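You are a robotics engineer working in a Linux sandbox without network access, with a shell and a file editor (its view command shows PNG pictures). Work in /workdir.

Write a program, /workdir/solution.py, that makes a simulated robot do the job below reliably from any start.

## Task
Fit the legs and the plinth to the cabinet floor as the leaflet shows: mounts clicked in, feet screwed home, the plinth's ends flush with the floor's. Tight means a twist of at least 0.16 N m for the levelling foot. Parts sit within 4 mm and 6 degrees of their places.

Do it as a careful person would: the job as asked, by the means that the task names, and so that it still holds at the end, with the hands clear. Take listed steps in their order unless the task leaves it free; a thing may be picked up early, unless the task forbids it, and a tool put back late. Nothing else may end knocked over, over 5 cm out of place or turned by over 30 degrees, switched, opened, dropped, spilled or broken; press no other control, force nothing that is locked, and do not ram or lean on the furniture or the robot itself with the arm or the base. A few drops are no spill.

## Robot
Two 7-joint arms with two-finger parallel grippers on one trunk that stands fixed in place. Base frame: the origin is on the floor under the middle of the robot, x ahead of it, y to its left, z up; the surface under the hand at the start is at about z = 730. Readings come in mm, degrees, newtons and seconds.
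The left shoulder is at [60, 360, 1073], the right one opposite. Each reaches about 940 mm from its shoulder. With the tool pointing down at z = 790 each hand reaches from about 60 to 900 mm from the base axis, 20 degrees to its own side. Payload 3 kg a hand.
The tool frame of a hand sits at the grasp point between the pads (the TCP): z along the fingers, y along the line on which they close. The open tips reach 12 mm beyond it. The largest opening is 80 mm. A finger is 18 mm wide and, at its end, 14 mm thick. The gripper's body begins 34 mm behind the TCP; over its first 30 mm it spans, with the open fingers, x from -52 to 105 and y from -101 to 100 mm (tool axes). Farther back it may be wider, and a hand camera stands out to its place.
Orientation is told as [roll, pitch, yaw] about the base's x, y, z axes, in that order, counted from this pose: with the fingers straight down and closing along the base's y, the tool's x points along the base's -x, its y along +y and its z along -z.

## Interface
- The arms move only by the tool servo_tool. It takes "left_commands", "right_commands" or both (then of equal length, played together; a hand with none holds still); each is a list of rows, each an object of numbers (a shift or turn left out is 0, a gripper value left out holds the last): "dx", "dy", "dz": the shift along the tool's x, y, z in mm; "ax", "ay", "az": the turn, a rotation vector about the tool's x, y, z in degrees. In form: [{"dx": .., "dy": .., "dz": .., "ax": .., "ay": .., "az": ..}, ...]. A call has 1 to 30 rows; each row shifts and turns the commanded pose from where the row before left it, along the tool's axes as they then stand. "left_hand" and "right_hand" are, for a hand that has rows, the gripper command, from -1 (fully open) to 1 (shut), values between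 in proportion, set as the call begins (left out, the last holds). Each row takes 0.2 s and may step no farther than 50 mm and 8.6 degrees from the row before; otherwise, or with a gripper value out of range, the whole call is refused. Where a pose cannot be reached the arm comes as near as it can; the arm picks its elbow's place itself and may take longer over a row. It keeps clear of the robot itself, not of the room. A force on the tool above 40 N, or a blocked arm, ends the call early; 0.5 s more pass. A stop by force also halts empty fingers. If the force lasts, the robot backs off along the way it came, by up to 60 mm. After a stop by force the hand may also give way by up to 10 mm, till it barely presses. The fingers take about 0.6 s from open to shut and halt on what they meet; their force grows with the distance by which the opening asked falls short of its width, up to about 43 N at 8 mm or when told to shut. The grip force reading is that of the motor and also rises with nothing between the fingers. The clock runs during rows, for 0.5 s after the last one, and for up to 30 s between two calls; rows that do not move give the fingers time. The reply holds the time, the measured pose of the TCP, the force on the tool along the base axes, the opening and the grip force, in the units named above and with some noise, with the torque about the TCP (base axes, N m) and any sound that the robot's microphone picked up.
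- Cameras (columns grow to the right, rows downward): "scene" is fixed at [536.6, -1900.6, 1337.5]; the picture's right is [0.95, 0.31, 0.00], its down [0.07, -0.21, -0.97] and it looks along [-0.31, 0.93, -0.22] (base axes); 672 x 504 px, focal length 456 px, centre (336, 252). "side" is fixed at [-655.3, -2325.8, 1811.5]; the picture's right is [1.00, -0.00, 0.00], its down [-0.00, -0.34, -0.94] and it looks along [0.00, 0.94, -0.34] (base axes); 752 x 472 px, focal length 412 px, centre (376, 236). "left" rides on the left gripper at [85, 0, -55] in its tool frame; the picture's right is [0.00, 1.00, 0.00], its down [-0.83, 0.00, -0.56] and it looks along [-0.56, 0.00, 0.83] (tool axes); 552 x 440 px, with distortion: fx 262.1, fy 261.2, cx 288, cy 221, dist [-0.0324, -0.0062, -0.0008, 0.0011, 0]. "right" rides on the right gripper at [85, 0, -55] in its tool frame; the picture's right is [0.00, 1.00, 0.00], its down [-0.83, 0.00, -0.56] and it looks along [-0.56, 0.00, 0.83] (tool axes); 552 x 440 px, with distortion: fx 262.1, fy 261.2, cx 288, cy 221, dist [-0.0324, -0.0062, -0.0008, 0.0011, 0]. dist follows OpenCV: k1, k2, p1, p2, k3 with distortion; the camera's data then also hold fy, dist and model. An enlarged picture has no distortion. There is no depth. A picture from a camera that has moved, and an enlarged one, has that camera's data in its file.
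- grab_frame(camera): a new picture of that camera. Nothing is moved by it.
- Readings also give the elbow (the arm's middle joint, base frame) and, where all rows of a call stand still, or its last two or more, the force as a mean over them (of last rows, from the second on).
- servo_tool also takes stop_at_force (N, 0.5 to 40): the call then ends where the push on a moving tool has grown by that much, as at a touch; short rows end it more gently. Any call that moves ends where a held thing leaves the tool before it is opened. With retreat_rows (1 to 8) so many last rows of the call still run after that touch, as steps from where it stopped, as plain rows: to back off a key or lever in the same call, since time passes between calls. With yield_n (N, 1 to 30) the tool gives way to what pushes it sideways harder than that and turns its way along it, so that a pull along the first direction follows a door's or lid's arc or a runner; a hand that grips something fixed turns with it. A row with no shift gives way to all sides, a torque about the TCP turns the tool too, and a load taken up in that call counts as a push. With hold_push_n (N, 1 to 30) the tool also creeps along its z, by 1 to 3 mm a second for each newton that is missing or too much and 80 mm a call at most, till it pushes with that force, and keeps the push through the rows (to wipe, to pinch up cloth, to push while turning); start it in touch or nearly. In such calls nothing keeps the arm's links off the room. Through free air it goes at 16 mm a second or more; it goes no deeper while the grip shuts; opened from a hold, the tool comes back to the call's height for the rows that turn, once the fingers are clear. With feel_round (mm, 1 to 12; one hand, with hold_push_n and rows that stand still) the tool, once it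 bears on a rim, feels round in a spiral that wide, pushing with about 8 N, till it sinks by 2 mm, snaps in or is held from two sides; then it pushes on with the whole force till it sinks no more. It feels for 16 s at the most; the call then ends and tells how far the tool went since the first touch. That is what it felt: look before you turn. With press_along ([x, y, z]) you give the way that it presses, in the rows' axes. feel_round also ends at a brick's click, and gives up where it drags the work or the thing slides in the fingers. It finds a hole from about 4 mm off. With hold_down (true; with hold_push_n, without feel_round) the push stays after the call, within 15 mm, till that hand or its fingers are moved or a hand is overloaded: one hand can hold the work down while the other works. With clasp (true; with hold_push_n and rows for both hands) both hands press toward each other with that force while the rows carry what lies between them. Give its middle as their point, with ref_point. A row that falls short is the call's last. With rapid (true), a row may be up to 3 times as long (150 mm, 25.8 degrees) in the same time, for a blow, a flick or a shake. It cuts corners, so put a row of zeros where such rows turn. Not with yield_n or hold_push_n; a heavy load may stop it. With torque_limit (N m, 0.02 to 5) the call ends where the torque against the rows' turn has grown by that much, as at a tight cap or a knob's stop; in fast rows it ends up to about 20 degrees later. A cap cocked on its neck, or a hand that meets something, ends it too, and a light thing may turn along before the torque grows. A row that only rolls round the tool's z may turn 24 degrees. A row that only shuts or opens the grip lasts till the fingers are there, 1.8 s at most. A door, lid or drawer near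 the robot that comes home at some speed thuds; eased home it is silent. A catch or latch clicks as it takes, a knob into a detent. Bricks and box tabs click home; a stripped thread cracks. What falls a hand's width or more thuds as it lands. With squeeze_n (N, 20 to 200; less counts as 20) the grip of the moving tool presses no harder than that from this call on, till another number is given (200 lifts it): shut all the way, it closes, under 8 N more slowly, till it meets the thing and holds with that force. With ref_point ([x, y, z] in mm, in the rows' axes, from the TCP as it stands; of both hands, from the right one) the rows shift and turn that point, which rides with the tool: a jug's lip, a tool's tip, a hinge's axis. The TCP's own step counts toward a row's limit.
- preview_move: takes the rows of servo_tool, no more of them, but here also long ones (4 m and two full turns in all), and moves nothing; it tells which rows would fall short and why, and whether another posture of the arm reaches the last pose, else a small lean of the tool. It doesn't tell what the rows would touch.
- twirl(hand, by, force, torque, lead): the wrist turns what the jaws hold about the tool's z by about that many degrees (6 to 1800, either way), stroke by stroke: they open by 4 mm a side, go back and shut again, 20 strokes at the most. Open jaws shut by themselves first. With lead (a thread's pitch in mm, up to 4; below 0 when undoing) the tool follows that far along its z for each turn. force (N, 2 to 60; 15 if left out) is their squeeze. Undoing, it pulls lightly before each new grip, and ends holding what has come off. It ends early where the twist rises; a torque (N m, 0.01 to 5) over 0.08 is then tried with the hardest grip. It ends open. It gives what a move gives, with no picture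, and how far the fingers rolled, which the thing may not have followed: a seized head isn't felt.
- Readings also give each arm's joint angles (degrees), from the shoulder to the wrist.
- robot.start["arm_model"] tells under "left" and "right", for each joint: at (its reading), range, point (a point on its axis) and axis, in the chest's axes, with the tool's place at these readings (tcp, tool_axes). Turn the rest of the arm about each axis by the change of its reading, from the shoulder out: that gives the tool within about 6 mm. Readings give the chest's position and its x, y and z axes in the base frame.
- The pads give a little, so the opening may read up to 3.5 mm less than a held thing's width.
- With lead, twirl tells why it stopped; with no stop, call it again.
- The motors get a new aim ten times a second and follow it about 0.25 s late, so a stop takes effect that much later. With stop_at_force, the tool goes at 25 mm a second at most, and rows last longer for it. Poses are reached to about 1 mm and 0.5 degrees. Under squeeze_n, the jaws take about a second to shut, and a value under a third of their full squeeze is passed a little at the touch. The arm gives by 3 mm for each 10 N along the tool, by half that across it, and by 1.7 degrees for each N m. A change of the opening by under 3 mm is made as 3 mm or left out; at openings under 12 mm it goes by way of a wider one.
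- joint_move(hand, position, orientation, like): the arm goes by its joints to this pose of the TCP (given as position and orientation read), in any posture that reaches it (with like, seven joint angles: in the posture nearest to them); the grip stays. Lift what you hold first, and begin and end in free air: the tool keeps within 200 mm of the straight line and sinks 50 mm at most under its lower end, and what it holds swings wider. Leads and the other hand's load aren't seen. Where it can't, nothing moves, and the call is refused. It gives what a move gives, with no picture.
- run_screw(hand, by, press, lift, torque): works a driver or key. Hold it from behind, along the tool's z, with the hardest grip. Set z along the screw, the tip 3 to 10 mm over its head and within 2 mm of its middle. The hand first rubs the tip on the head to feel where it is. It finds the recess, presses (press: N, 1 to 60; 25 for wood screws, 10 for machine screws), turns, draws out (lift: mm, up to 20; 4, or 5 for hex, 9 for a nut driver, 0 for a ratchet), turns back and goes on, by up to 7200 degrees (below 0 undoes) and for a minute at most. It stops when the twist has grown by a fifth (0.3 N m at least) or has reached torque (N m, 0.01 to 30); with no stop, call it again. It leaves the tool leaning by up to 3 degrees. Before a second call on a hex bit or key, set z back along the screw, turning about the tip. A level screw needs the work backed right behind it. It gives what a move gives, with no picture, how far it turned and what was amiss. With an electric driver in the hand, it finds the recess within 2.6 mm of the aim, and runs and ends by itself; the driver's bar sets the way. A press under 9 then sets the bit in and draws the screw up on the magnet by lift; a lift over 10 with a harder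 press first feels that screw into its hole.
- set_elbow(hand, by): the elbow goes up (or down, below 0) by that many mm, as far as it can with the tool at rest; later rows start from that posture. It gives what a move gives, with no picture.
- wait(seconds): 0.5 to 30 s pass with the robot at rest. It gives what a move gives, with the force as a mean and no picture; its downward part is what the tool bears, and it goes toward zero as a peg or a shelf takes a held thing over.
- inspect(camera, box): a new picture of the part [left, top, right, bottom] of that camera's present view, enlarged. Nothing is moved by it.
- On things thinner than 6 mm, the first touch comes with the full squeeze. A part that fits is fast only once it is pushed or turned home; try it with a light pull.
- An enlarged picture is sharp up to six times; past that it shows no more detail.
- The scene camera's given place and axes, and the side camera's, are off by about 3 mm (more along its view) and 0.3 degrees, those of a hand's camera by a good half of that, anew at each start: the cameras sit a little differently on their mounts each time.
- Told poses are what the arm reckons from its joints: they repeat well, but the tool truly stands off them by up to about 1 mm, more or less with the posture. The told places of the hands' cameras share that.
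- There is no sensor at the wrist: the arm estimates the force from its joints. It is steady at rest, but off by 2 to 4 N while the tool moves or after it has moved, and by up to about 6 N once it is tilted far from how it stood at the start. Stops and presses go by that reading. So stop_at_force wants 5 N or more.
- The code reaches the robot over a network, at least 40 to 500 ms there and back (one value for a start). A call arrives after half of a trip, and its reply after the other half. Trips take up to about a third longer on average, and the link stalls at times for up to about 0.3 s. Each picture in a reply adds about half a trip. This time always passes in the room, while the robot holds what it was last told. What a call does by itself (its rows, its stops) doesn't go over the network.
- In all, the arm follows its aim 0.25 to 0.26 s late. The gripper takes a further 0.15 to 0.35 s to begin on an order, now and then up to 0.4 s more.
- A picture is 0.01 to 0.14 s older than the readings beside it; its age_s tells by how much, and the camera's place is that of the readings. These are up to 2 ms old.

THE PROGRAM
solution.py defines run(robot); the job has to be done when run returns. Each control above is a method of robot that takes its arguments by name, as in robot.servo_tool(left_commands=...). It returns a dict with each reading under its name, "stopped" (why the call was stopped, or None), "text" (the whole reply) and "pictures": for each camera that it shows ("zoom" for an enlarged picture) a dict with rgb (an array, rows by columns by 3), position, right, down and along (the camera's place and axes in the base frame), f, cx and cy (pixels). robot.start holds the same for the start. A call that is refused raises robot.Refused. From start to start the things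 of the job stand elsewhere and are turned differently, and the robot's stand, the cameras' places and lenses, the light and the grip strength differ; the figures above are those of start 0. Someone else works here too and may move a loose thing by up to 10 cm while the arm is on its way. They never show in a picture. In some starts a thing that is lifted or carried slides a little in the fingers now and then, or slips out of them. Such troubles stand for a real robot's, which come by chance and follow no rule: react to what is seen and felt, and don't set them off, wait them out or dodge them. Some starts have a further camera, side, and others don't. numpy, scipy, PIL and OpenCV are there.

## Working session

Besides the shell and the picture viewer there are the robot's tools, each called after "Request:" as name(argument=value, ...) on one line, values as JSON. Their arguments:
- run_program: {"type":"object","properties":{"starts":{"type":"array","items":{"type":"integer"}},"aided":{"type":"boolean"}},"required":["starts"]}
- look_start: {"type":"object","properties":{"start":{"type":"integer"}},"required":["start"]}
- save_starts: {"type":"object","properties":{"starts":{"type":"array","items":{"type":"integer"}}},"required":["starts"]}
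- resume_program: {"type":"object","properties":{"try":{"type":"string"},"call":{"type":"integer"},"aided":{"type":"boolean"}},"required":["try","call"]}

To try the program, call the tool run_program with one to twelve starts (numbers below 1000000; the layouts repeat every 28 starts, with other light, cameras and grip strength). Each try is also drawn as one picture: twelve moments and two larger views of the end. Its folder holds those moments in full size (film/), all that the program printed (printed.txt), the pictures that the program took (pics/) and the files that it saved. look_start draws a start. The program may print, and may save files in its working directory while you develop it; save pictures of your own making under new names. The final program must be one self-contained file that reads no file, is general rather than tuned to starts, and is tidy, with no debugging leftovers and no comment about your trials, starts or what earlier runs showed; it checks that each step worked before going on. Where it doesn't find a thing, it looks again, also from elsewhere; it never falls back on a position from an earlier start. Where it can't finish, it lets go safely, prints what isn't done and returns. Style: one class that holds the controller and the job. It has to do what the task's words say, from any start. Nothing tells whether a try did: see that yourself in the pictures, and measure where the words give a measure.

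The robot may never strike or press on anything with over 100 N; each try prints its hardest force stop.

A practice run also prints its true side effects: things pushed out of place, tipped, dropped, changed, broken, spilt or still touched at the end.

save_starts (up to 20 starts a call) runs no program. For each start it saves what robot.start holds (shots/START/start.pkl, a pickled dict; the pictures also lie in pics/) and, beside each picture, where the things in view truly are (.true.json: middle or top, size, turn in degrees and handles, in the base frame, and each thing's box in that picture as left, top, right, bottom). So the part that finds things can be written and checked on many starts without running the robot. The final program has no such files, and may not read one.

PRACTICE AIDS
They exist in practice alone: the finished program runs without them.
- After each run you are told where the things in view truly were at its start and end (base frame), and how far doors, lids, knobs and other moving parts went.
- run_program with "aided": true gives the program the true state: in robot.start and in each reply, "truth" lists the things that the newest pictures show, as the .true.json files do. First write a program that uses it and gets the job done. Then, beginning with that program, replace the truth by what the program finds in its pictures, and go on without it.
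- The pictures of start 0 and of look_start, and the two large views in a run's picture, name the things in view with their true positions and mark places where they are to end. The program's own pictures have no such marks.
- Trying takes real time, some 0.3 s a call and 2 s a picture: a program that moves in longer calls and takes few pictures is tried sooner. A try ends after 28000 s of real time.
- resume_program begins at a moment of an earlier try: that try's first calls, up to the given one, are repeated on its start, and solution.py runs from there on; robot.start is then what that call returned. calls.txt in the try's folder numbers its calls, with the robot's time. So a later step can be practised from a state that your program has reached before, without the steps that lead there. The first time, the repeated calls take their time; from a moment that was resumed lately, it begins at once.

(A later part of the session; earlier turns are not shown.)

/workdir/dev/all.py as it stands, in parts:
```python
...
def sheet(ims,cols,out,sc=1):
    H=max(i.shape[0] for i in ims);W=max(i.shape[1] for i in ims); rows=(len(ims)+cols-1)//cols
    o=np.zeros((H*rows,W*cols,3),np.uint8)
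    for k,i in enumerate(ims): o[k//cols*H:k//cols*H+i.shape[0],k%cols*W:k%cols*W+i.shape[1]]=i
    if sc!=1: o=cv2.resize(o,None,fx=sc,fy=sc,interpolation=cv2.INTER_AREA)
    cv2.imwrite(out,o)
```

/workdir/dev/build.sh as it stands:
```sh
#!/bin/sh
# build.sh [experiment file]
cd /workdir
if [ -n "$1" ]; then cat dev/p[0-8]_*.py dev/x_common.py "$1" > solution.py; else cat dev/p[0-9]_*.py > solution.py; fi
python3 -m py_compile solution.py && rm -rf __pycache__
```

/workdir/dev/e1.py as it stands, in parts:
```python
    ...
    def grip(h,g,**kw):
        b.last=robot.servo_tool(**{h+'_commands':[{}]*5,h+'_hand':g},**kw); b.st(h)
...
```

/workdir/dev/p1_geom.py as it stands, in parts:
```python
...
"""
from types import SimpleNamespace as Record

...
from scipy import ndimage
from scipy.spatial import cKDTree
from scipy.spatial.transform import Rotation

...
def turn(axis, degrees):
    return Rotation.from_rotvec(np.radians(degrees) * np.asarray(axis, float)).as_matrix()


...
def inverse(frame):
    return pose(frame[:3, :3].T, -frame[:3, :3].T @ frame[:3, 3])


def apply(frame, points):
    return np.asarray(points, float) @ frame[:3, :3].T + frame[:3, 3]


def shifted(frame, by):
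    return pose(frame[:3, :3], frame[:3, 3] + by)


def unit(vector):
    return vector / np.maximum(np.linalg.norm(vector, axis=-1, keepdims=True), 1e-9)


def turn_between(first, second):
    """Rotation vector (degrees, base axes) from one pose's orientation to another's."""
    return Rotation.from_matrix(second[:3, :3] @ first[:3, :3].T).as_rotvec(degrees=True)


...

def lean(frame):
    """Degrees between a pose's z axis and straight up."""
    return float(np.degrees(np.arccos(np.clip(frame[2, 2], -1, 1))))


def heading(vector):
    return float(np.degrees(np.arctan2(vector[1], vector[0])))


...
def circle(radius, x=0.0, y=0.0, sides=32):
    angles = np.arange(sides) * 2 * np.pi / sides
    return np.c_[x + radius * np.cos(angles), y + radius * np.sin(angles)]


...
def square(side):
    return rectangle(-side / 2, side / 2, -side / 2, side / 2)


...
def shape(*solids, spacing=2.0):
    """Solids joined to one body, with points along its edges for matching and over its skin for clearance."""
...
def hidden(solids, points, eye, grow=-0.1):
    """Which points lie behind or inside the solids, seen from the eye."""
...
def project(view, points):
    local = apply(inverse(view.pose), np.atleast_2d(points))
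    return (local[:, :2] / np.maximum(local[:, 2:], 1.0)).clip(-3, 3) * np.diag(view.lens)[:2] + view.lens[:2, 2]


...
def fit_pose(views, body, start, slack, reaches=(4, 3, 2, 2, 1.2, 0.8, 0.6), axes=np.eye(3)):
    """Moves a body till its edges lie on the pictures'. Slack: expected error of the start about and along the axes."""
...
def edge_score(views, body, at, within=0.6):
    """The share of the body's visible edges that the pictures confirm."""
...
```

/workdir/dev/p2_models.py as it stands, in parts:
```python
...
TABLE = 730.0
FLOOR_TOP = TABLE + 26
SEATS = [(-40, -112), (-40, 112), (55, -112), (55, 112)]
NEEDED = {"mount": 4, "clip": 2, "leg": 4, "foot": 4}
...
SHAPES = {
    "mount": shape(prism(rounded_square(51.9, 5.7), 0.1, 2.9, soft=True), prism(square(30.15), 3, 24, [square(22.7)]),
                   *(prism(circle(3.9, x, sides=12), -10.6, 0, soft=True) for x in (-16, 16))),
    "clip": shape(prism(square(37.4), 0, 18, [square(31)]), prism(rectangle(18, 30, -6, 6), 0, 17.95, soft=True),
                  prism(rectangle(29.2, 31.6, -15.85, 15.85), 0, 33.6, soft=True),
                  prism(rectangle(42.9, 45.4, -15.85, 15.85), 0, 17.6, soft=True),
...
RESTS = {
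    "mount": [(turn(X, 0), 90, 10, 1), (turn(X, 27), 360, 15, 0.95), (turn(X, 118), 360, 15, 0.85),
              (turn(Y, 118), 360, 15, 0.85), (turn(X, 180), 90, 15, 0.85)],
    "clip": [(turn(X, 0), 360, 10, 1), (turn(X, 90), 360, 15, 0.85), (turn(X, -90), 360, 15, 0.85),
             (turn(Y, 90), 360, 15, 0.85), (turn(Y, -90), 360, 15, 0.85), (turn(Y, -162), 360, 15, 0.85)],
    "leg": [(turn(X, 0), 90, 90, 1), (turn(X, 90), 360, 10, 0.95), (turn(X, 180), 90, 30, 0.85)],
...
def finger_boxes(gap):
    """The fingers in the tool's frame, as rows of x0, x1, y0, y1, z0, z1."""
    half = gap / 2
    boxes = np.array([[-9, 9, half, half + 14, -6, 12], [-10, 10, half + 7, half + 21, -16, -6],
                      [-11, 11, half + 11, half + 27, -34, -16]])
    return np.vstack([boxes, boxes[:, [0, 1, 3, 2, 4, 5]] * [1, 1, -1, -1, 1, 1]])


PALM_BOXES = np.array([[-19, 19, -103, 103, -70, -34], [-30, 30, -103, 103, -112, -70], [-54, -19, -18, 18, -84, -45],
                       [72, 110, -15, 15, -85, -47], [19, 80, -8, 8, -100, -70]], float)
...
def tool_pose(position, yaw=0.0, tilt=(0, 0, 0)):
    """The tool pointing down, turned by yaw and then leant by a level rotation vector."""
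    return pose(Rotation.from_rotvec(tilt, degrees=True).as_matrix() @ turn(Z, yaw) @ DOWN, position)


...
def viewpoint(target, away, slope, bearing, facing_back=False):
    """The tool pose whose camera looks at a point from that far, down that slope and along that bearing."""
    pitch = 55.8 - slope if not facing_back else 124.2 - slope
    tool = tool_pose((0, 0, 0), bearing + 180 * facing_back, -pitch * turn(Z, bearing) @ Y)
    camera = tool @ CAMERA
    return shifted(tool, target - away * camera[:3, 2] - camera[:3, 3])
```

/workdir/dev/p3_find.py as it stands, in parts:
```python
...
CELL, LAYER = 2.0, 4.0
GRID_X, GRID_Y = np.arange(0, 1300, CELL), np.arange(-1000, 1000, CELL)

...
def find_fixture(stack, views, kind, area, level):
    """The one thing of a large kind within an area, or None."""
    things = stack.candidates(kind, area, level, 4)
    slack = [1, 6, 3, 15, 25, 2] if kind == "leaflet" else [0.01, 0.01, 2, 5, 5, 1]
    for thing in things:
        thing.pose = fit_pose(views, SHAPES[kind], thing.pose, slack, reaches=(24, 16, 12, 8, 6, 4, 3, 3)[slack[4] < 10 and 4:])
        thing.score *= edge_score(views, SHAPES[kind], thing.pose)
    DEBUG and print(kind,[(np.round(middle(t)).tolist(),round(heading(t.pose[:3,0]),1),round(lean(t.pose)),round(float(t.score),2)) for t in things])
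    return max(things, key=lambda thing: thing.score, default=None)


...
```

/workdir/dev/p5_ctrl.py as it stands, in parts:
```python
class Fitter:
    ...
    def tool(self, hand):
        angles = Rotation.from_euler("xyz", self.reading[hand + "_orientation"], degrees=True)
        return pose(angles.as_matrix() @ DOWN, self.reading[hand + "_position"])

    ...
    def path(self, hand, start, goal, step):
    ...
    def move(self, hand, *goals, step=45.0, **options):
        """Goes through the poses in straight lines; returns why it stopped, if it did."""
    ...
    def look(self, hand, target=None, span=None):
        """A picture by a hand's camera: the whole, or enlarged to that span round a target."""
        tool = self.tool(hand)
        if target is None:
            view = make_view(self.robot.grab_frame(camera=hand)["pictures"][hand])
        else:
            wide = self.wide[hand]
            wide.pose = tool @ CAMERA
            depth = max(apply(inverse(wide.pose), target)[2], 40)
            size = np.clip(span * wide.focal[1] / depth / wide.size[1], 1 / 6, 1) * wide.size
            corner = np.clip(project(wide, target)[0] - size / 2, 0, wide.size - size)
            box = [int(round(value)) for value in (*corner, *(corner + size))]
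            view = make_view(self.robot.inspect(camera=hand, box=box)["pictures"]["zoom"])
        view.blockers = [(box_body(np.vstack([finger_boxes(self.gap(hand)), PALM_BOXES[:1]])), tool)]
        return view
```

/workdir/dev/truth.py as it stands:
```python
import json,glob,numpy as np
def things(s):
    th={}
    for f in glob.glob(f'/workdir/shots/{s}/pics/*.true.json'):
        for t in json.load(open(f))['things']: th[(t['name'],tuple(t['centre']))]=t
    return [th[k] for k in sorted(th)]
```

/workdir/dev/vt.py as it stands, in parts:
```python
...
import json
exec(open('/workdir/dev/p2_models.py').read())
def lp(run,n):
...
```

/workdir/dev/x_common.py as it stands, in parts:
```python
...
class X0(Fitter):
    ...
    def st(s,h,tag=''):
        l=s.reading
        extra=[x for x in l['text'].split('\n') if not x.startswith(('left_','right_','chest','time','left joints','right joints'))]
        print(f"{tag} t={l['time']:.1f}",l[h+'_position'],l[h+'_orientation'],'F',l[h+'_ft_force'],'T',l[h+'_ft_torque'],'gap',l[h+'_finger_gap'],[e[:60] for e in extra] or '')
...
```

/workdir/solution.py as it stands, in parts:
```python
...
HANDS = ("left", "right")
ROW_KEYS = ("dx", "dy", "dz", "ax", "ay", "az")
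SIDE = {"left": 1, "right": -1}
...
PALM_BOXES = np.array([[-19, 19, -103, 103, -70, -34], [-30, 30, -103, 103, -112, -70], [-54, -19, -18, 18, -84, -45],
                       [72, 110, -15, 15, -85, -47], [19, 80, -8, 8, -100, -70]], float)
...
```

```bash
cd /workdir && python3 - <<'E'
s=open('/workdir/dev/p3_find.py').read()
s=s.replace("np.arange(0, 1300, CELL)","np.arange(-60, 1360, CELL)")
s=s.replace('''    slack = [1, 6, 3, 15, 25, 2] if kind == "leaflet" else [0.01, 0.01, 2, 5, 5, 1]
''','''    leans = kind == "leaflet"
    slack, reaches = ([1, 6, 3, 15, 25, 2], (24, 16, 12, 8, 6, 4, 3)) if leans else ([0.01, 0.01, 1, 2, 2, 0.5], (4, 3, 3))
''').replace("slack, reaches=(24, 16, 12, 8, 6, 4, 3, 3)[slack[4] < 10 and 4:])","slack, reaches)")
s=''.join(l for l in s.splitlines(True) if 'DEBUG' not in l)
open('/workdir/dev/p3_find.py','w').write(s)
s=open('/workdir/dev/p5_ctrl.py').read()
s=s.replace("wide.focal[1]","wide.lens[1, 1]")
open('/workdir/dev/p5_ctrl.py','w').write(s)
E
cat > dev/e5.py <<'E'
def run(robot):
    s=X0(robot)
    for h in HANDS: s.move(h,shifted(s.tool(h),[0,0,1120-s.tool(h)[2,3]]))
    for h,o in (('left','right'),('right','left')):
        sg=SIDE[h]
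        s.move(h,tool_pose([520,300*sg,1000],0))
        s.move(o,viewpoint(np.array([520,300*sg,1130.]),480,10,90*sg))
        for yaw in (0,-90*sg):
            s.move(h,tool_pose([520,300*sg,1000],yaw)); s.st(h)
            v=s.look(o); pickle.dump((v,s.tool(h),s.reading[h+'_elbow']),open(f'{h}{abs(yaw)}.pkl','wb'))
        s.move(o,tool_pose([520,-300*sg,1050],0)); s.move(h,tool_pose([520,300*sg,1050],0))
    s.move('left',tool_pose([330,560,1120],20)); s.move('right',tool_pose([500,-300,950],0))
    h='right'; first=1
    for y in (-560,-450,-360,-250,-150,0,150):
        o=[]
        for x in (240,280,320,360,420):
            r=''
            for yaw in (0,170,-100):
                top=tool_pose([x,y,950],yaw+(y>0)*30); P=[s.aim[h]]+s.path(h,s.aim[h],top,200)[5::6]+[top,shifted(top,[0,0,-205])]
                rows=[dict(zip(ROW_KEYS,np.r_[m[:3,3],turn_between(np.eye(4),m)].tolist())) for m in (inverse(a)@b for a,b in zip(P,P[1:]))]
                R=robot.preview_move(right_commands=rows); t=R['text']
                bad='short' in t
                if first<4 and (bad or first==1): print(R.keys(),repr(t),R['stopped']); first+=1
                r+='x' if bad else '.'
            o.append(r)
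        print(y,o)
E
dev/build.sh dev/e5.py
```

```text
(no output)
```

Request:
run_program(starts=[0], aided=true)

```text
start 0: the program ran to its end; ended at 46 s after 125 calls; force stops 0; side effects: none; picture: runs/015_start0/film.png
truly, at the start (base frame, mm): cabinet leg middle [787.0, -51.0, 769.0], turned -41.0 degrees; cabinet leg middle [831.0, 137.0, 769.0], turned 18.0 degrees; cabinet leg middle [634.0, -33.0, 769.0], turned 106.0 degrees; cabinet leg middle [891.0, -49.0, 769.0], turned -10.0 degrees; plinth clip middle [471.0, 469.0, 747.0], turned -102.0 degrees; plinth clip middle [392.0, 269.0, 747.0], turned 45.0 degrees; plinth board middle [727.0, 181.0, 778.0], turned -90.0 degrees; leg mount middle [576.0, 581.0, 747.0], turned -27.0 degrees; levelling foot middle [876.0, -164.0, 744.0], turned 160.0 degrees; leg mount middle [403.0, 183.0, 747.0], turned 175.0 degrees; levelling foot middle [357.0, -242.0, 744.0], turned 48.0 degrees; leg mount middle [399.0, 384.0, 747.0], turned -74.0 degrees; levelling foot middle [528.0, -266.0, 744.0], turned -128.0 degrees; leg mount middle [688.0, 608.0, 747.0], turned 121.0 degrees; levelling foot middle [419.0, -105.0, 744.0], turned 150.0 degrees; leg board middle [611.0, -125.0, 740.0], turned -90.0 degrees
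truly, at the end (base frame, mm): cabinet leg middle [787.0, -51.0, 769.0], turned -41.0 degrees; cabinet leg middle [831.0, 137.0, 769.0], turned 18.0 degrees; cabinet leg middle [634.0, -33.0, 769.0], turned 106.0 degrees; cabinet leg middle [891.0, -49.0, 769.0], turned -10.0 degrees; plinth clip middle [471.0, 469.0, 747.0], turned -102.0 degrees; plinth clip middle [392.0, 269.0, 747.0], turned 45.0 degrees; plinth board middle [727.0, 181.0, 778.0], turned -90.0 degrees; leg mount middle [576.0, 581.0, 747.0], turned -27.0 degrees; levelling foot middle [876.0, -164.0, 744.0], turned 160.0 degrees; leg mount middle [403.0, 183.0, 747.0], turned 175.0 degrees; levelling foot middle [357.0, -242.0, 744.0], turned 48.0 degrees; leg mount middle [399.0, 384.0, 747.0], turned -74.0 degrees; levelling foot middle [528.0, -266.0, 744.0], turned -128.0 degrees; leg mount middle [688.0, 608.0, 747.0], turned 121.0 degrees; levelling foot middle [419.0, -105.0, 744.0], turned 150.0 degrees; leg board middle [611.0, -125.0, 740.0], turned -90.0 degrees
 t=7.6 [519.7, 299.7, 1000.0] [0.0, 0.0, 0.0] F [-1.4, -0.3, -0.4] T [-0.19, -0.15, -0.01] gap 80.0 
 t=11.1 [520.1, 299.8, 999.9] [-0.1, 0.1, -90.0] F [-2.6, -1.4, -1.4] T [0.02, -0.35, -0.05] gap 80.0 
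 t=22.9 [519.8, -300.1, 1000.0] [0.2, -0.2, 0.2] F [-1.0, 0.2, 0.9] T [0.12, -0.16, -0.09] gap 80.0 
 t=26.1 [520.0, -299.9, 999.8] [0.0, 0.2, 89.8] F [0.8, 1.1, 1.0] T [-0.11, -0.03, -0.05] gap 80.0 
dict_keys(['stopped', 'text', 'every row is in reach', 'truth', 'pictures']) 'every row is in reach' None
dict_keys(['stopped', 'text', 'right hand would fall short', 'truth', 'pictures']) "right hand would fall short: row 5 (row 5: the arm would meet the robot's body; short by 165.0 mm and 0.0 degrees; another posture of the arm reaches the last pose)" None
dict_keys(['stopped', 'text', 'right hand would fall short', 'truth', 'pictures']) 'right hand would fall short: row 5 (row 5: joint 4, 7 at its end (1 is at the shoulder); short by 65.0 mm and 0.0 degrees; another posture of the arm reaches the last pose)' None
-560 ['.x.', '.x.', '...', '...', '...']
-450 ['xxx', 'xxx', '.x.', '...', '...']
-360 ['xxx', 'xxx', '.x.', '...', '...']
-250 ['xxx', 'xxx', '.x.', '...', '...']
-150 ['..x', '..x', '...', '...', '...']
0 ['...', '...', '...', '...', '...']
150 ['...', '...', '...', '...', '...']
```

```bash
cd /workdir && cat > dev/p4_plan.py <<'E'


# ---------------------------------------------------------------- room for the hand

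def box_points(boxes, spacing):
    clouds = []
    for box in boxes:
        steps = [np.linspace(low, high, int((high - low) / spacing) + 2) for low, high in box.reshape(3, 2)]
        grid = np.stack(np.meshgrid(*steps), -1).reshape(-1, 3)
        clouds.append(grid[((grid == box[::2]) | (grid == box[1::2])).any(1)])
    return np.vstack(clouds)


PALM = np.vstack([box_points(PALM_BOXES, 8)] + [np.c_[circle(46), np.full(32, z)] for z in range(-200, -105, 10)])
BOWL = np.array([turn(Z, yaw) @ turn(Y, dip) @ X for dip in range(0, 91, 10) for yaw in range(0, 360, 10 + dip // 3)])


def wrist_centre(tool, shoulder):
    """Where the forearm ends: beside the tool's axis, on the side of the shoulder."""
    hub = tool[:3, 3] - 207 * tool[:3, 2]
    return hub + 88 * unit(np.cross(tool[:3, 2], np.cross(shoulder - hub, tool[:3, 2])))


def arm_points(tool, shoulder):
    """Points on the hand behind the fingers, on the wrist and under the end of the forearm."""
    wrist = wrist_centre(tool, shoulder)
    inward = unit(shoulder - wrist)
    across = unit(np.cross(tool[:3, 2], inward))
    centres = wrist + np.array([-45 * across, 0 * across, 45 * across, 60 * inward, 120 * inward])
    return np.vstack([apply(tool, PALM), (centres[:, None] + 56 * BOWL).reshape(-1, 3)])
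E
cat > /tmp/c.py <<'E'
exec(open('/workdir/dev/all.py').read())
ims=[]
for n in ('left0','left90','right0','right90'):
    v,T,el=pickle.load(open(f'/workdir/runs/015_start0/{n}.pkl','rb'))
    im=cv2.resize(v.rgb[::-1,::-1,::-1][140:440,100:450].copy(),None,fx=2.5,fy=2.5,interpolation=cv2.INTER_CUBIC); raw=im.copy()
    P=np.vstack([arm_points(T,np.array([60,360*SIDE[n.rstrip('09')],1073.])),apply(T,box_points(finger_boxes(80),4))])
    for q in (v.size-1-project(v,P)-[100,140])*2.5+.75: cv2.circle(im,(int(q[0]),int(q[1])),0,(0,255,0),-1)
    ims+=[im]
sheet(ims,2,'/tmp/m.png')
E
python3 /tmp/c.py
```

```text
(no output)
```

View /tmp/m.png

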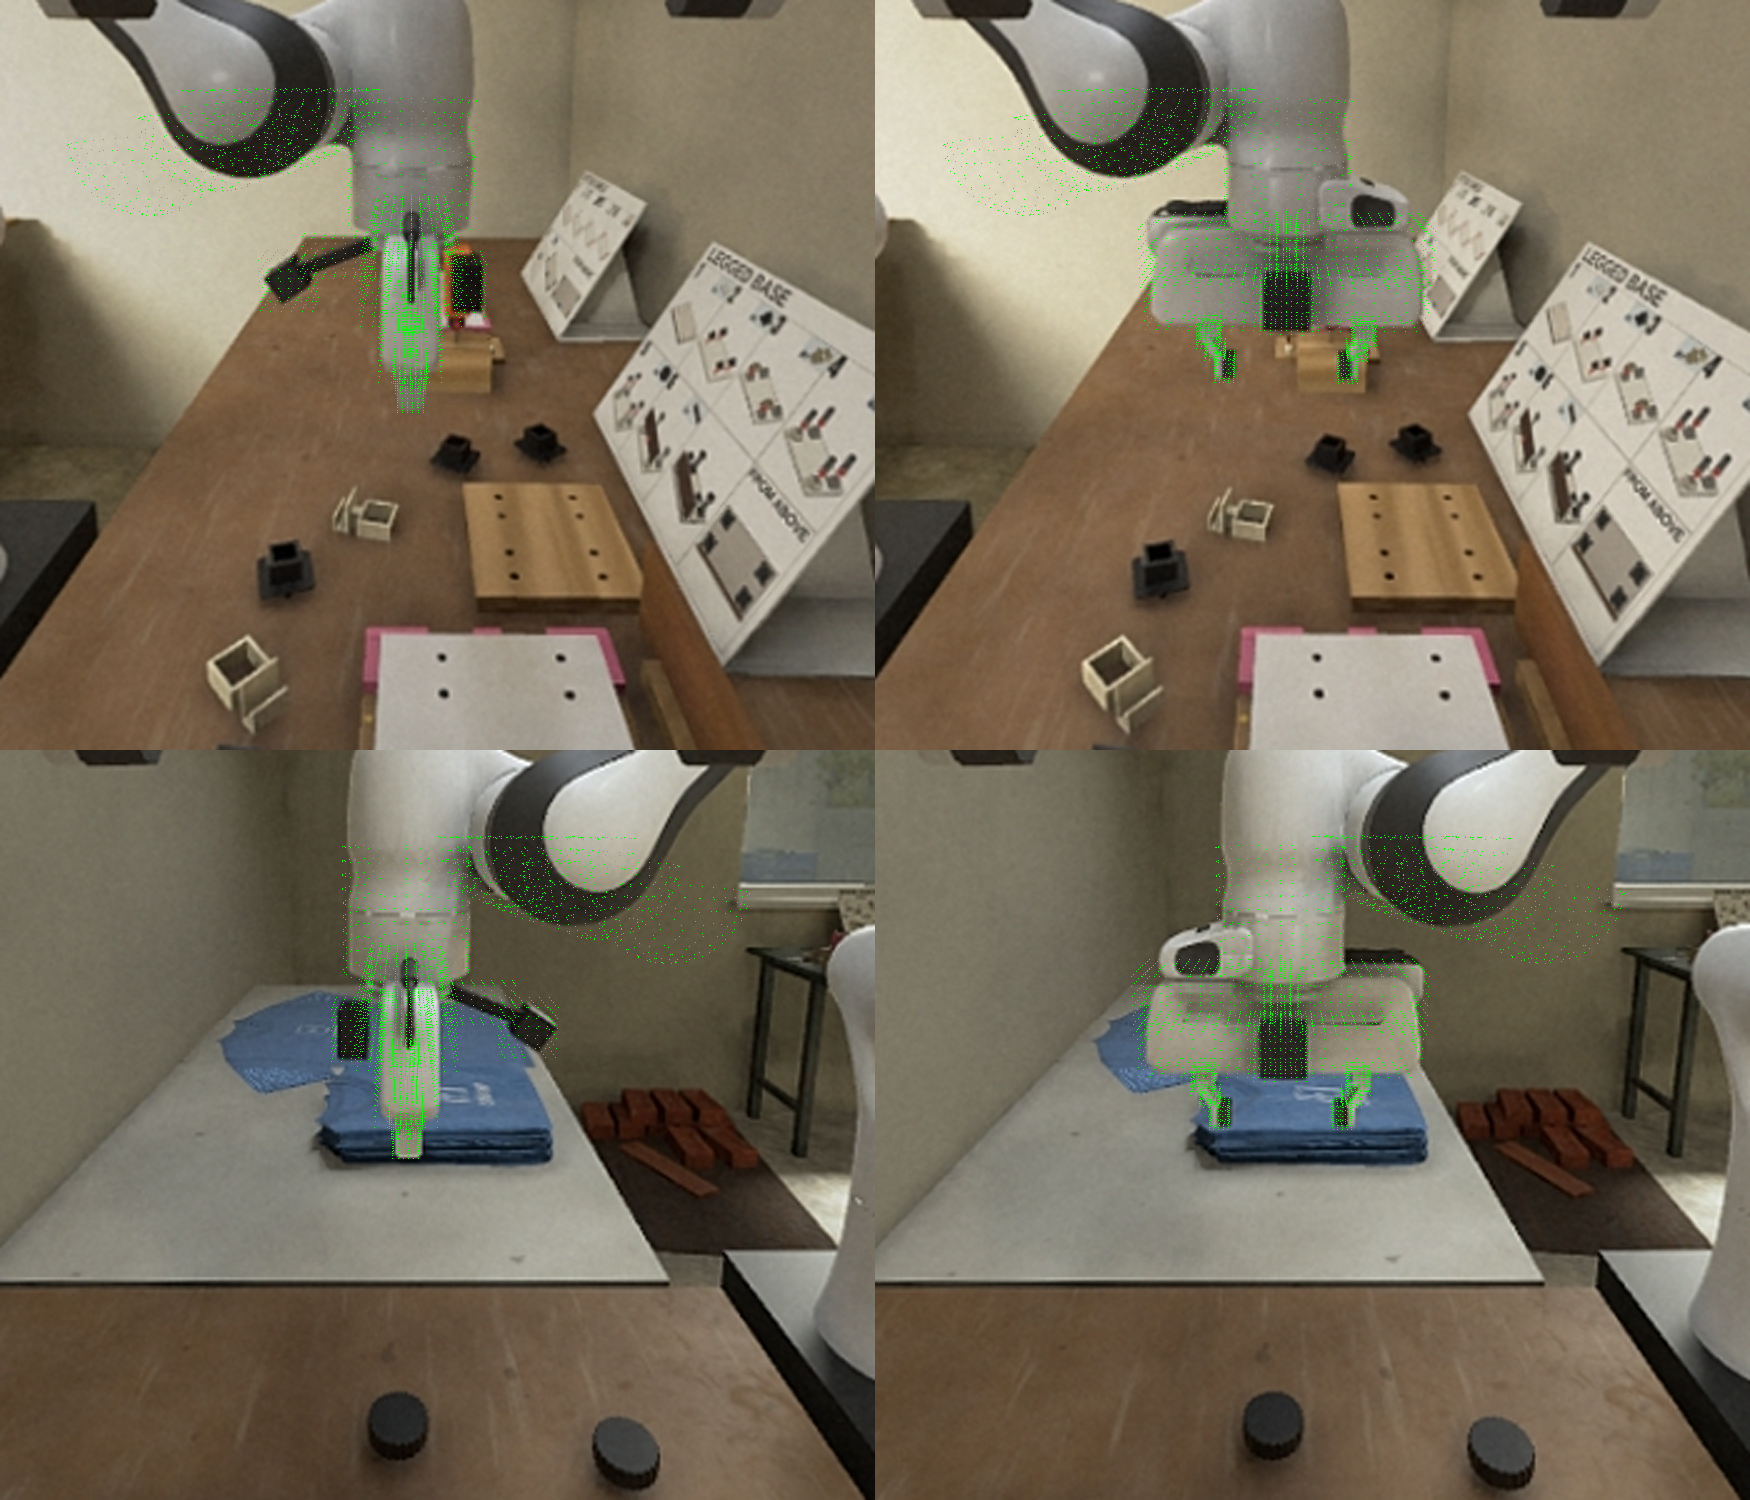

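```bash
cd /workdir
cat > dev/p3_find.py <<'E'


# ---------------------------------------------------------------- finding things

CELL, LAYER = 2.0, 4.0
GRID_X, GRID_Y = np.arange(-60, 1360, CELL), np.arange(-1000, 1000, CELL)


def cells(points):
    """Row and column of the grid under each point."""
    index = np.round((np.atleast_2d(points)[:, :2] - [GRID_X[0], GRID_Y[0]]) / CELL).astype(int)
    return tuple(index.clip(0, [len(GRID_X) - 1, len(GRID_Y) - 1]).T)


def zone(centre, x0, x1, y0, y1):
    """The cells of the grid, short of its borders, within a rectangle that is counted from a centre."""
    x, y = GRID_X[:, None] - centre[0], GRID_Y - centre[1]
    return (x > x0) & (x < x1) & (y > y0) & (y < y1) & (np.abs(GRID_X[:, None] - 650) < 470) & (np.abs(GRID_Y) < 780)


def footprint(corners, grow=0):
    """The cells of the grid under a convex body."""
    out = np.zeros((len(GRID_X), len(GRID_Y)), np.uint8)
    outline = cv2.convexHull(np.int32(np.c_[cells(corners)[::-1]]))
    cv2.fillConvexPoly(out, outline, 1)
    cv2.polylines(out, [outline], True, 1, 1 + grow)
    return out > 0


def placed(things):
    return [(SHAPES[thing.kind], thing.pose) for thing in things]


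def corners(thing):
    return apply(thing.pose, SHAPES[thing.kind].corners)


def middle(thing):
    return apply(thing.pose, SHAPES[thing.kind].middle)


def apart(first, second):
    """The level distance between two points."""
    return float(np.hypot(first[0] - second[0], first[1] - second[1]))


def resting(kind, rotation, spot, level):
    """The pose of a thing that lies turned like this with its middle over a spot."""
    body = SHAPES[kind]
    return pose(rotation, np.r_[spot[:2] - (rotation @ body.middle)[:2], level - (body.corners @ rotation[2]).min()])


def uprighted(kind, at):
    """A pose that leans only by the error of its fit, set straight."""
    if lean(at) > 5:
        return at
    rotation, centre = turn(Z, heading(at[:3, 0])), SHAPES[kind].middle
    return pose(rotation, apply(at, centre) - rotation @ centre)


def clear_pixels(view, bodies):
    """How much each pixel counts: nothing where the hand or these bodies are, little where it looks aslant."""
    covered = np.zeros(view.rgb.shape[:2], np.uint8)
    for body, at in view.blockers + bodies:
        for solid in body.solids:
            cv2.fillConvexPoly(covered, cv2.convexHull(np.int32(project(view, apply(at, solid.corners)))), 1)
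    clear = cv2.erode(1 - covered, np.ones((7, 7), np.uint8), borderValue=0)
    pixels = np.dstack([*np.meshgrid(*map(np.arange, view.size)), np.ones(clear.shape)])
    steepness = -unit(pixels @ np.linalg.inv(view.lens).T) @ view.pose[2, :3]
    return np.float32(clear * np.clip((steepness - 0.55) / 0.3, 0, 1))


def laid_flat(view, image, box, height):
    """An image drawn onto a level plane, over a box (two slices) of the grid."""
    xs, ys = GRID_X[box[0]], GRID_Y[box[1]]
    plane = np.c_[CELL * Y, CELL * X, [xs[0], ys[0], height] - view.pose[:3, 3]]
    return cv2.warpPerspective(image, view.lens @ view.pose[:3, :3].T @ plane, (len(ys), len(xs)),
                               flags=cv2.INTER_LINEAR | cv2.WARP_INVERSE_MAP)


def edge_layers(views, covers):
    """A function that gives, for each level plane above the table, the edges on which the views agree there.

    An edge is stored as the cosine and sine of twice its direction, so that crossing edges cancel.
    """
    images = [(view, np.log(view.rgb.astype(np.float32) + 14), clear_pixels(view, covers)) for view in views]

    @lru_cache(maxsize=None)
    def layer(index):
        total = np.zeros((3, len(GRID_X), len(GRID_Y)), np.float32)
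        for view, image, clear in images:
            (top, bottom), (left, right) = cells(view.pose[:3, 3] + [[-640], [640]])
            box = np.s_[top:bottom + 1, left:right + 1]
            flat, weight = (laid_flat(view, item, box, TABLE + index * LAYER) for item in (image, clear))
            gx, gy = cv2.Sobel(flat, -1, 0, 1), cv2.Sobel(flat, -1, 1, 0)
            xx, yy, xy = (cv2.GaussianBlur(cv2.transform(product, np.ones((1, 3))), (0, 0), 0.7)
                          for product in (gx * gx, gy * gy, gx * gy))
            gain = weight / (cv2.dilate(xx + yy, np.ones((3, 3))) + 0.15)
            total[(slice(None), *box)] += (yy - xx) * gain, -2 * xy * gain, weight
        return total[:2] / (total[2] + 0.2)

    return layer


def match_from_above(layer, kind, at, box):
    """How well a thing's edges, as seen from above, are there when it is shifted to each cell of a box."""
    body, up = SHAPES[kind], at[2, :3]
    facing, other = (normals @ up > 0.03 for normals in (body.faces, body.others))
    index = np.flatnonzero(np.where(body.outline_only, facing ^ other, facing | other)
                           & (np.abs(body.tangents @ up) < 0.86) & (apply(at, body.points)[:, 2] < TABLE + 120))
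    index = index[~hidden(body.solids, body.points[index], 1e5 * up)][::2]
    points, tangents = apply(at, body.points[index]), body.tangents[index] @ at[:3, :3].T
    doubled = 2 * np.arctan2(tangents[:, 1], tangents[:, 0])
    marks = np.c_[np.cos(doubled), np.sin(doubled)]
    marks -= marks.mean(0) * (1 if kind in NEEDED else 0.5)
    marks = np.float32(marks / np.sqrt(len(marks) * np.square(marks).sum()))
    rows, columns = box
    total = np.zeros((rows.stop - rows.start, columns.stop - columns.start), np.float32)
    for (i, j, k), mark in zip(np.round((points - TABLE * Z) / [CELL, CELL, LAYER]).astype(int), marks):
        window = layer(k)[:, rows.start + i:rows.stop + i, columns.start + j:columns.stop + j]
        total += mark[0] * window[0] + mark[1] * window[1]
    return total


def candidates(layer, kind, area, level, count, rests=None):
    """The best few places and poses for a kind of thing that rests on a level within an area of the grid."""
    box = ndimage.find_objects(area.astype(int))[0]
    best, chosen, poses = np.zeros(area[box].shape, np.float32), np.zeros(area[box].shape, int), []
    for rotation, period, step, weight in RESTS[kind][:rests]:
        for yaw in np.arange(0, period, step):
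            poses.append(resting(kind, turn(Z, yaw) @ rotation, np.zeros(2), level))
            score = weight * match_from_above(layer, kind, poses[-1], box) * area[box]
            chosen[score > best] = len(poses) - 1
            best = np.maximum(best, score)
    peaks = np.argwhere((best == ndimage.maximum_filter(best, 25)) & (best > 0.1))
    things = [Record(kind=kind, score=best[i, j], pegs_known=False,
                     pose=shifted(poses[chosen[i, j]], [GRID_X[box[0]][i], GRID_Y[box[1]][j], 0])) for i, j in peaks]
    return sorted(things, key=lambda thing: -thing.score)[:count]


def find_fixture(layer, views, kind, area, level):
    """The one thing of a large kind within an area, or None."""
    things = candidates(layer, kind, area, level, 4)
    slack, reaches = [0.01, 0.01, 1, 2, 2, 0.3], (4, 3, 3)
    if kind == "leaflet":
        slack, reaches = [1, 6, 3, 15, 25, 2], (24, 16, 12, 8, 6, 4, 3)
    for thing in things:
        thing.pose = fit_pose(views, SHAPES[kind], thing.pose, slack, reaches)
        thing.score *= edge_score(views, SHAPES[kind], thing.pose)
    return max((thing for thing in things if thing.score > 0.08), key=lambda thing: thing.score, default=None)


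def find_parts(views, wanted, grounds, covers, doubts):
    """So many loose parts of each kind. Grounds: area, level and how many ways to lie. Doubts: false finds so far."""
    layer, things = edge_layers(views, covers), []
    found = [thing for kind in wanted if wanted[kind] for area, level, rests in grounds
             for thing in candidates(layer, kind, area, level, 12, rests)]
    for thing in found:
        thing.score *= 0.8 ** sum(kind == thing.kind and apart(spot, middle(thing)) < 15 for kind, spot in doubts)
    for thing in sorted(found, key=lambda thing: -thing.score):
        if (thing.score > 0.18 and sum(other.kind == thing.kind for other in things) < wanted[thing.kind]
                and all(apart(middle(thing), middle(other)) > 34 for other in things)):
            at = fit_pose(views, SHAPES[thing.kind], thing.pose, [1, 1, 8, 3, 3, 1], (5, 4, 3, 3))
            thing.pose = uprighted(thing.kind, at)
            things.append(thing)
    return things


def best_fit(view, kind, starts, slack, axes=np.eye(3), enough=0.8):
    """The best pose that the fits from these starts give, and its score."""
    best = starts[0], 0.0
    for start in starts:
        at = fit_pose([view], SHAPES[kind], start, slack, (6, 4, 3, 2, 2, 1.2, 0.8, 0.6), axes)
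        best = max(best, (at, edge_score([view], SHAPES[kind], at)), key=lambda fit: fit[1])
        if best[1] > enough:
            break
    return best
E
cat > dev/p4_plan.py <<'E'


# ---------------------------------------------------------------- room for the hand

MARGINS = {14: 0.0, 8: 0.5, 4: 1.5, 2: 4.0}

# Where a part may be gripped: a point, the closing line (None: any across its axis), the width and a cost.
GRIPS = {
    "mount": [((0, 0, z), axis, width, cost) for z, width, cost in ((14.5, 30, 0), (1.5, 52, 5)) for axis in (X, Y)],
    "clip": [((0, 0, 9), Y, 37.4, 0), ((-8, 0, 9), Z, 18, 1)],
    "leg": [((0, 0, 66), None, 29, 0), ((0, 0, 48), None, 29, 0.7), ((0, 0, 32), None, 29, 1.5)],
    "foot": [((0, 0, 8), None, 46, 0)],
    "plinth": [((0, y, 69), X, 10, abs(y) / 20) for y in range(-120, 121, 20)],
}


def box_points(boxes, spacing):
    clouds = []
    for box in boxes:
        steps = [np.linspace(low, high, int((high - low) / spacing) + 2) for low, high in box.reshape(3, 2)]
        grid = np.stack(np.meshgrid(*steps), -1).reshape(-1, 3)
        clouds.append(grid[((grid == box[::2]) | (grid == box[1::2])).any(1)])
    return np.vstack(clouds)


@lru_cache(maxsize=None)
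def finger_points(gap):
    return box_points(finger_boxes(gap), 4)


PALM = np.vstack([box_points(PALM_BOXES, 8)] + [np.c_[circle(46), np.full(32, z)] for z in range(-200, -105, 10)])
BOWL = np.array([turn(Z, yaw) @ turn(Y, dip) @ X for dip in range(0, 91, 10) for yaw in range(0, 360, 10 + dip // 3)])


def wrist_centre(tool, shoulder):
    """Where the forearm ends: beside the tool's axis, on the side of the shoulder."""
    hub = tool[:3, 3] - 207 * tool[:3, 2]
    return hub + 88 * unit(shoulder - hub - (shoulder - hub) @ tool[:3, 2] * tool[:3, 2])


def arm_points(tool, shoulder):
    """Points on the hand behind the fingers, on the wrist and under the end of the forearm."""
    wrist = wrist_centre(tool, shoulder)
    inward = unit(unit(shoulder - wrist) + 0.15 * Z)
    across = unit(np.cross(tool[:3, 2], inward))
    centres = wrist + np.array([-45 * across, 0 * across, 45 * across, 60 * inward, 120 * inward])
    return np.vstack([apply(tool, PALM), (centres[:, None] + 56 * BOWL).reshape(-1, 3)])


def height_maps(centre, bodies):
    """The height of all that stands on the table, and the same grown sideways by each margin.

    Beyond the workplace round the centre, the room counts as taken.
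    """
    heights = np.where(np.abs(GRID_Y - centre[1]) > 600, TABLE + 240, TABLE) + 700 * (GRID_X[:, None] > centre[0] + 400)
    heights = heights.astype(np.float32)
    for body, at in bodies:
        for solid in body.solids:
            points = apply(at, solid.corners)
            rows, columns = cells(points)
            box = np.s_[rows.min():rows.max() + 1, columns.min():columns.max() + 1]
            top = np.full(heights[box].shape, points[:, 2].max())
            for normal, offset in zip(solid.normals @ at[:3, :3].T, solid.offsets):
                if normal[2] > 0.2:
                    rest = offset + normal @ at[:3, 3] - normal[0] * GRID_X[box[0], None] - normal[1] * GRID_Y[box[1]]
                    top = np.minimum(top, rest / normal[2])
            heights[box] = np.maximum(heights[box], top * footprint(points)[box])
    discs = {margin: cv2.getStructuringElement(cv2.MORPH_ELLIPSE, (margin + 1, margin + 1)) for margin in MARGINS}
    return {0: heights, **{margin: cv2.dilate(heights, disc) for margin, disc in discs.items()}}


def crowding(room, points):
    """The cost of the margin that these points keep from everything; endless if they keep none."""
    under = cells(points)
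    return next((cost for margin, cost in MARGINS.items() if (points[:, 2] > room[margin][under] + 1).all()), np.inf)


def closing_lines(thing, axis):
    """The directions, either way round, in which the fingers may close on a part."""
    rotation = thing.pose[:3, :3]
    if axis is not None:
        lines = [rotation @ axis, -rotation @ axis]
    else:
        level = unit(np.cross(rotation[:, 2], Z)) if 1 < lean(thing.pose) < 179 else rotation[:, 0]
        lines = [turn(rotation[:, 2], angle) @ level for angle in range(0, 360, 15)]
    return [line for line in lines if abs(line[2]) < 0.55]


def grasps(thing):
    """The ways to grip a part: the tool's pose, the way back out, the width, the angle to the part's axis, a cost."""
    up = thing.pose[:3, 2]
    for point, axis, width, cost in GRIPS[thing.kind]:
        for closing in closing_lines(thing, axis):
            back = unit(Z - closing[2] * closing)
            coaxial = np.degrees(np.arctan2(np.cross(back, up) @ closing, back @ up))
            for pitch in coaxial % 7.5 + np.arange(-67.5, 67.5, 7.5):
                along = turn(closing, pitch) @ -back
                slant = np.degrees(np.arccos(np.clip(-along @ up, -1, 1)))
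                for rise in (0, 3, 6, 8.5):
                    tool = pose(np.c_[np.cross(closing, along), closing, along], apply(thing.pose, point) + rise * back)
                    yield Record(tool=tool, back=back, width=width, slant=slant,
                                 cost=cost + 0.15 * rise + 0.03 * abs(pitch) + 4 * abs(closing[2]))


def grips_cleanly(thing, grasp):
    """Whether the hand comes down round a part, and closes, without touching it anywhere but at the grip."""
    local = inverse(thing.pose)
    points = np.vstack([finger_points(grasp.width + 2), finger_points(min(grasp.width + 14, 80)), PALM[PALM[:, 2] > -60]])
    points = apply(local @ grasp.tool, points)
    points = points[np.linalg.norm(points - apply(local, grasp.tool[:3, 3]), axis=1) < 90]
    return not hidden(SHAPES[thing.kind].solids, points, 1e5 * local[:3, :3] @ grasp.back, grow=0.8).any()
E
python3 - <<'E'
s=open('/workdir/dev/p1_geom.py').read()
s=s.replace("from types import","from functools import lru_cache\nfrom types import").replace("from scipy.spatial import cKDTree\n","")
s=s.replace('''def lean(frame):''','''def angle(first, second):
    return float(np.linalg.norm(turn_between(first, second)))


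def lean(frame):''')
s=s.replace("    angles = np.arange(sides)","    angles = np.arange(sides)")
open('/workdir/dev/p1_geom.py','w').write(s)
s=open('/workdir/dev/p2_models.py').read()
s=s.replace("[-30, 30, -103, 103, -112, -70]","[-28, 28, -103, 103, -150, -70]")
s=s.replace("SEATS = [(-40, -112), (-40, 112), (55, -112), (55, 112)]","SEATS = [(55, -112), (55, 112), (-40, -112), (-40, 112)]\nFRONT = (2, 3)")
open('/workdir/dev/p2_models.py','w').write(s)
s=open('/workdir/dev/p4_plan.py').read()
s=s.replace("turn(rotation[:, 2], angle) @ level for angle in","turn(rotation[:, 2], degrees) @ level for degrees in")
open('/workdir/dev/p4_plan.py','w').write(s)
E
grep -n "heard" -r runs/008_start0/printed.txt | head -5; grep -rn "stopped\|left the\|leaves" runs/00[6-9]_start0/printed.txt runs/01[0-3]_start0/printed.txt | cut -c1-260 | awk 'NR%4==0' | head -12
```

```text
10:push30 t=37.5 [547.4, 37.6, 773.8] [-0.1, 0.0, -0.2] F [-11.5, 6.5, 30.1] T [0.21, -0.09, -0.08] gap 30.0 ['heard: snap']
21:push22 t=64.3 [546.8, 261.5, 773.1] [-0.1, 0.0, 0.0] F [-6.4, 2.6, 21.2] T [0.07, -0.09, -0.24] gap 30.0 ['heard: snap']
runs/008_start0/printed.txt:41:touch t=124.8 [547.0, 261.3, 794.2] [0.0, 0.2, 0.3] F [-2.1, 1.0, 0.1] T [-0.15, -0.24, -0.25] gap 36.6 ["stopped in row 4 (left hand): the force on the tool changed by as much as was asked; the commanded pose now lies on the row
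runs/009_start0/printed.txt:1:dict_keys(['stopped', 'text', 'time', 'left_position', 'left_orientation', 'left_ft_force', 'left_ft_torque', 'left_finger_gap', 'left_grasp_force', 'left_joint angles', 'left_elbow', 'right_position', 'right_orientation', 'right_
runs/009_start0/printed.txt:7:touch (1.2, 0) t=117.3 [549.2, 37.6, 794.6] [0.4, 0.3, 0.6] F [-0.9, 0.3, -1.0] T [-0.02, -0.22, 0.01] gap 36.6 ["stopped in row 7 (left hand): the force on the tool changed by as much as was asked; the commanded pose now lies on 
runs/009_start0/printed.txt:17:touch (0, -1.5) t=159.2 [546.3, 35.3, 797.4] [0.3, 1.0, 0.2] F [0.0, 1.0, -1.2] T [0.1, 0.04, -0.04] gap 36.6 ["stopped in row 5 (left hand): the force on the tool changed by as much as was asked; the commanded pose now lies on t
runs/009_start0/printed.txt:23:feel t=184.2 [548.4, 38.5, 795.4] [0.3, -0.7, -0.1] F [-1.5, 0.3, 0.2] T [-0.12, -0.09, 0.0] gap 36.6 ['the left tool went since the first touch: [-1.2, -0.2, 1.1]', 'stopped in row 5 (left hand): it sank and bears again, or is h
runs/011_start0/printed.txt:5:-0.7 0.7 t=114.5 [547.0, 37.9, 794.3] [-0.2, -0.1, 0.1] F [-0.3, -0.1, -0.2] T [-0.22, -0.02, -0.11] gap 36.6 ['stopped in row 7 (left hand): the force on the tool changed ']
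runs/011_start0/printed.txt:13:-2.1 0 t=137.3 [545.6, 37.2, 793.3] [-0.1, 0.0, 0.3] F [-1.0, 1.6, 0.5] T [-0.1, -0.15, -0.17] gap 36.6 ['stopped in row 12 (left hand): the force on the tool changed']
runs/011_start0/printed.txt:21:1.4 0 t=159.5 [549.4, 36.9, 800.6] [-0.4, -0.2, -0.2] F [-2.1, -0.1, -1.4] T [-0.12, -0.18, -0.17] gap 36.6 ['stopped in row 4 (left hand): the force on the tool changed ']
```

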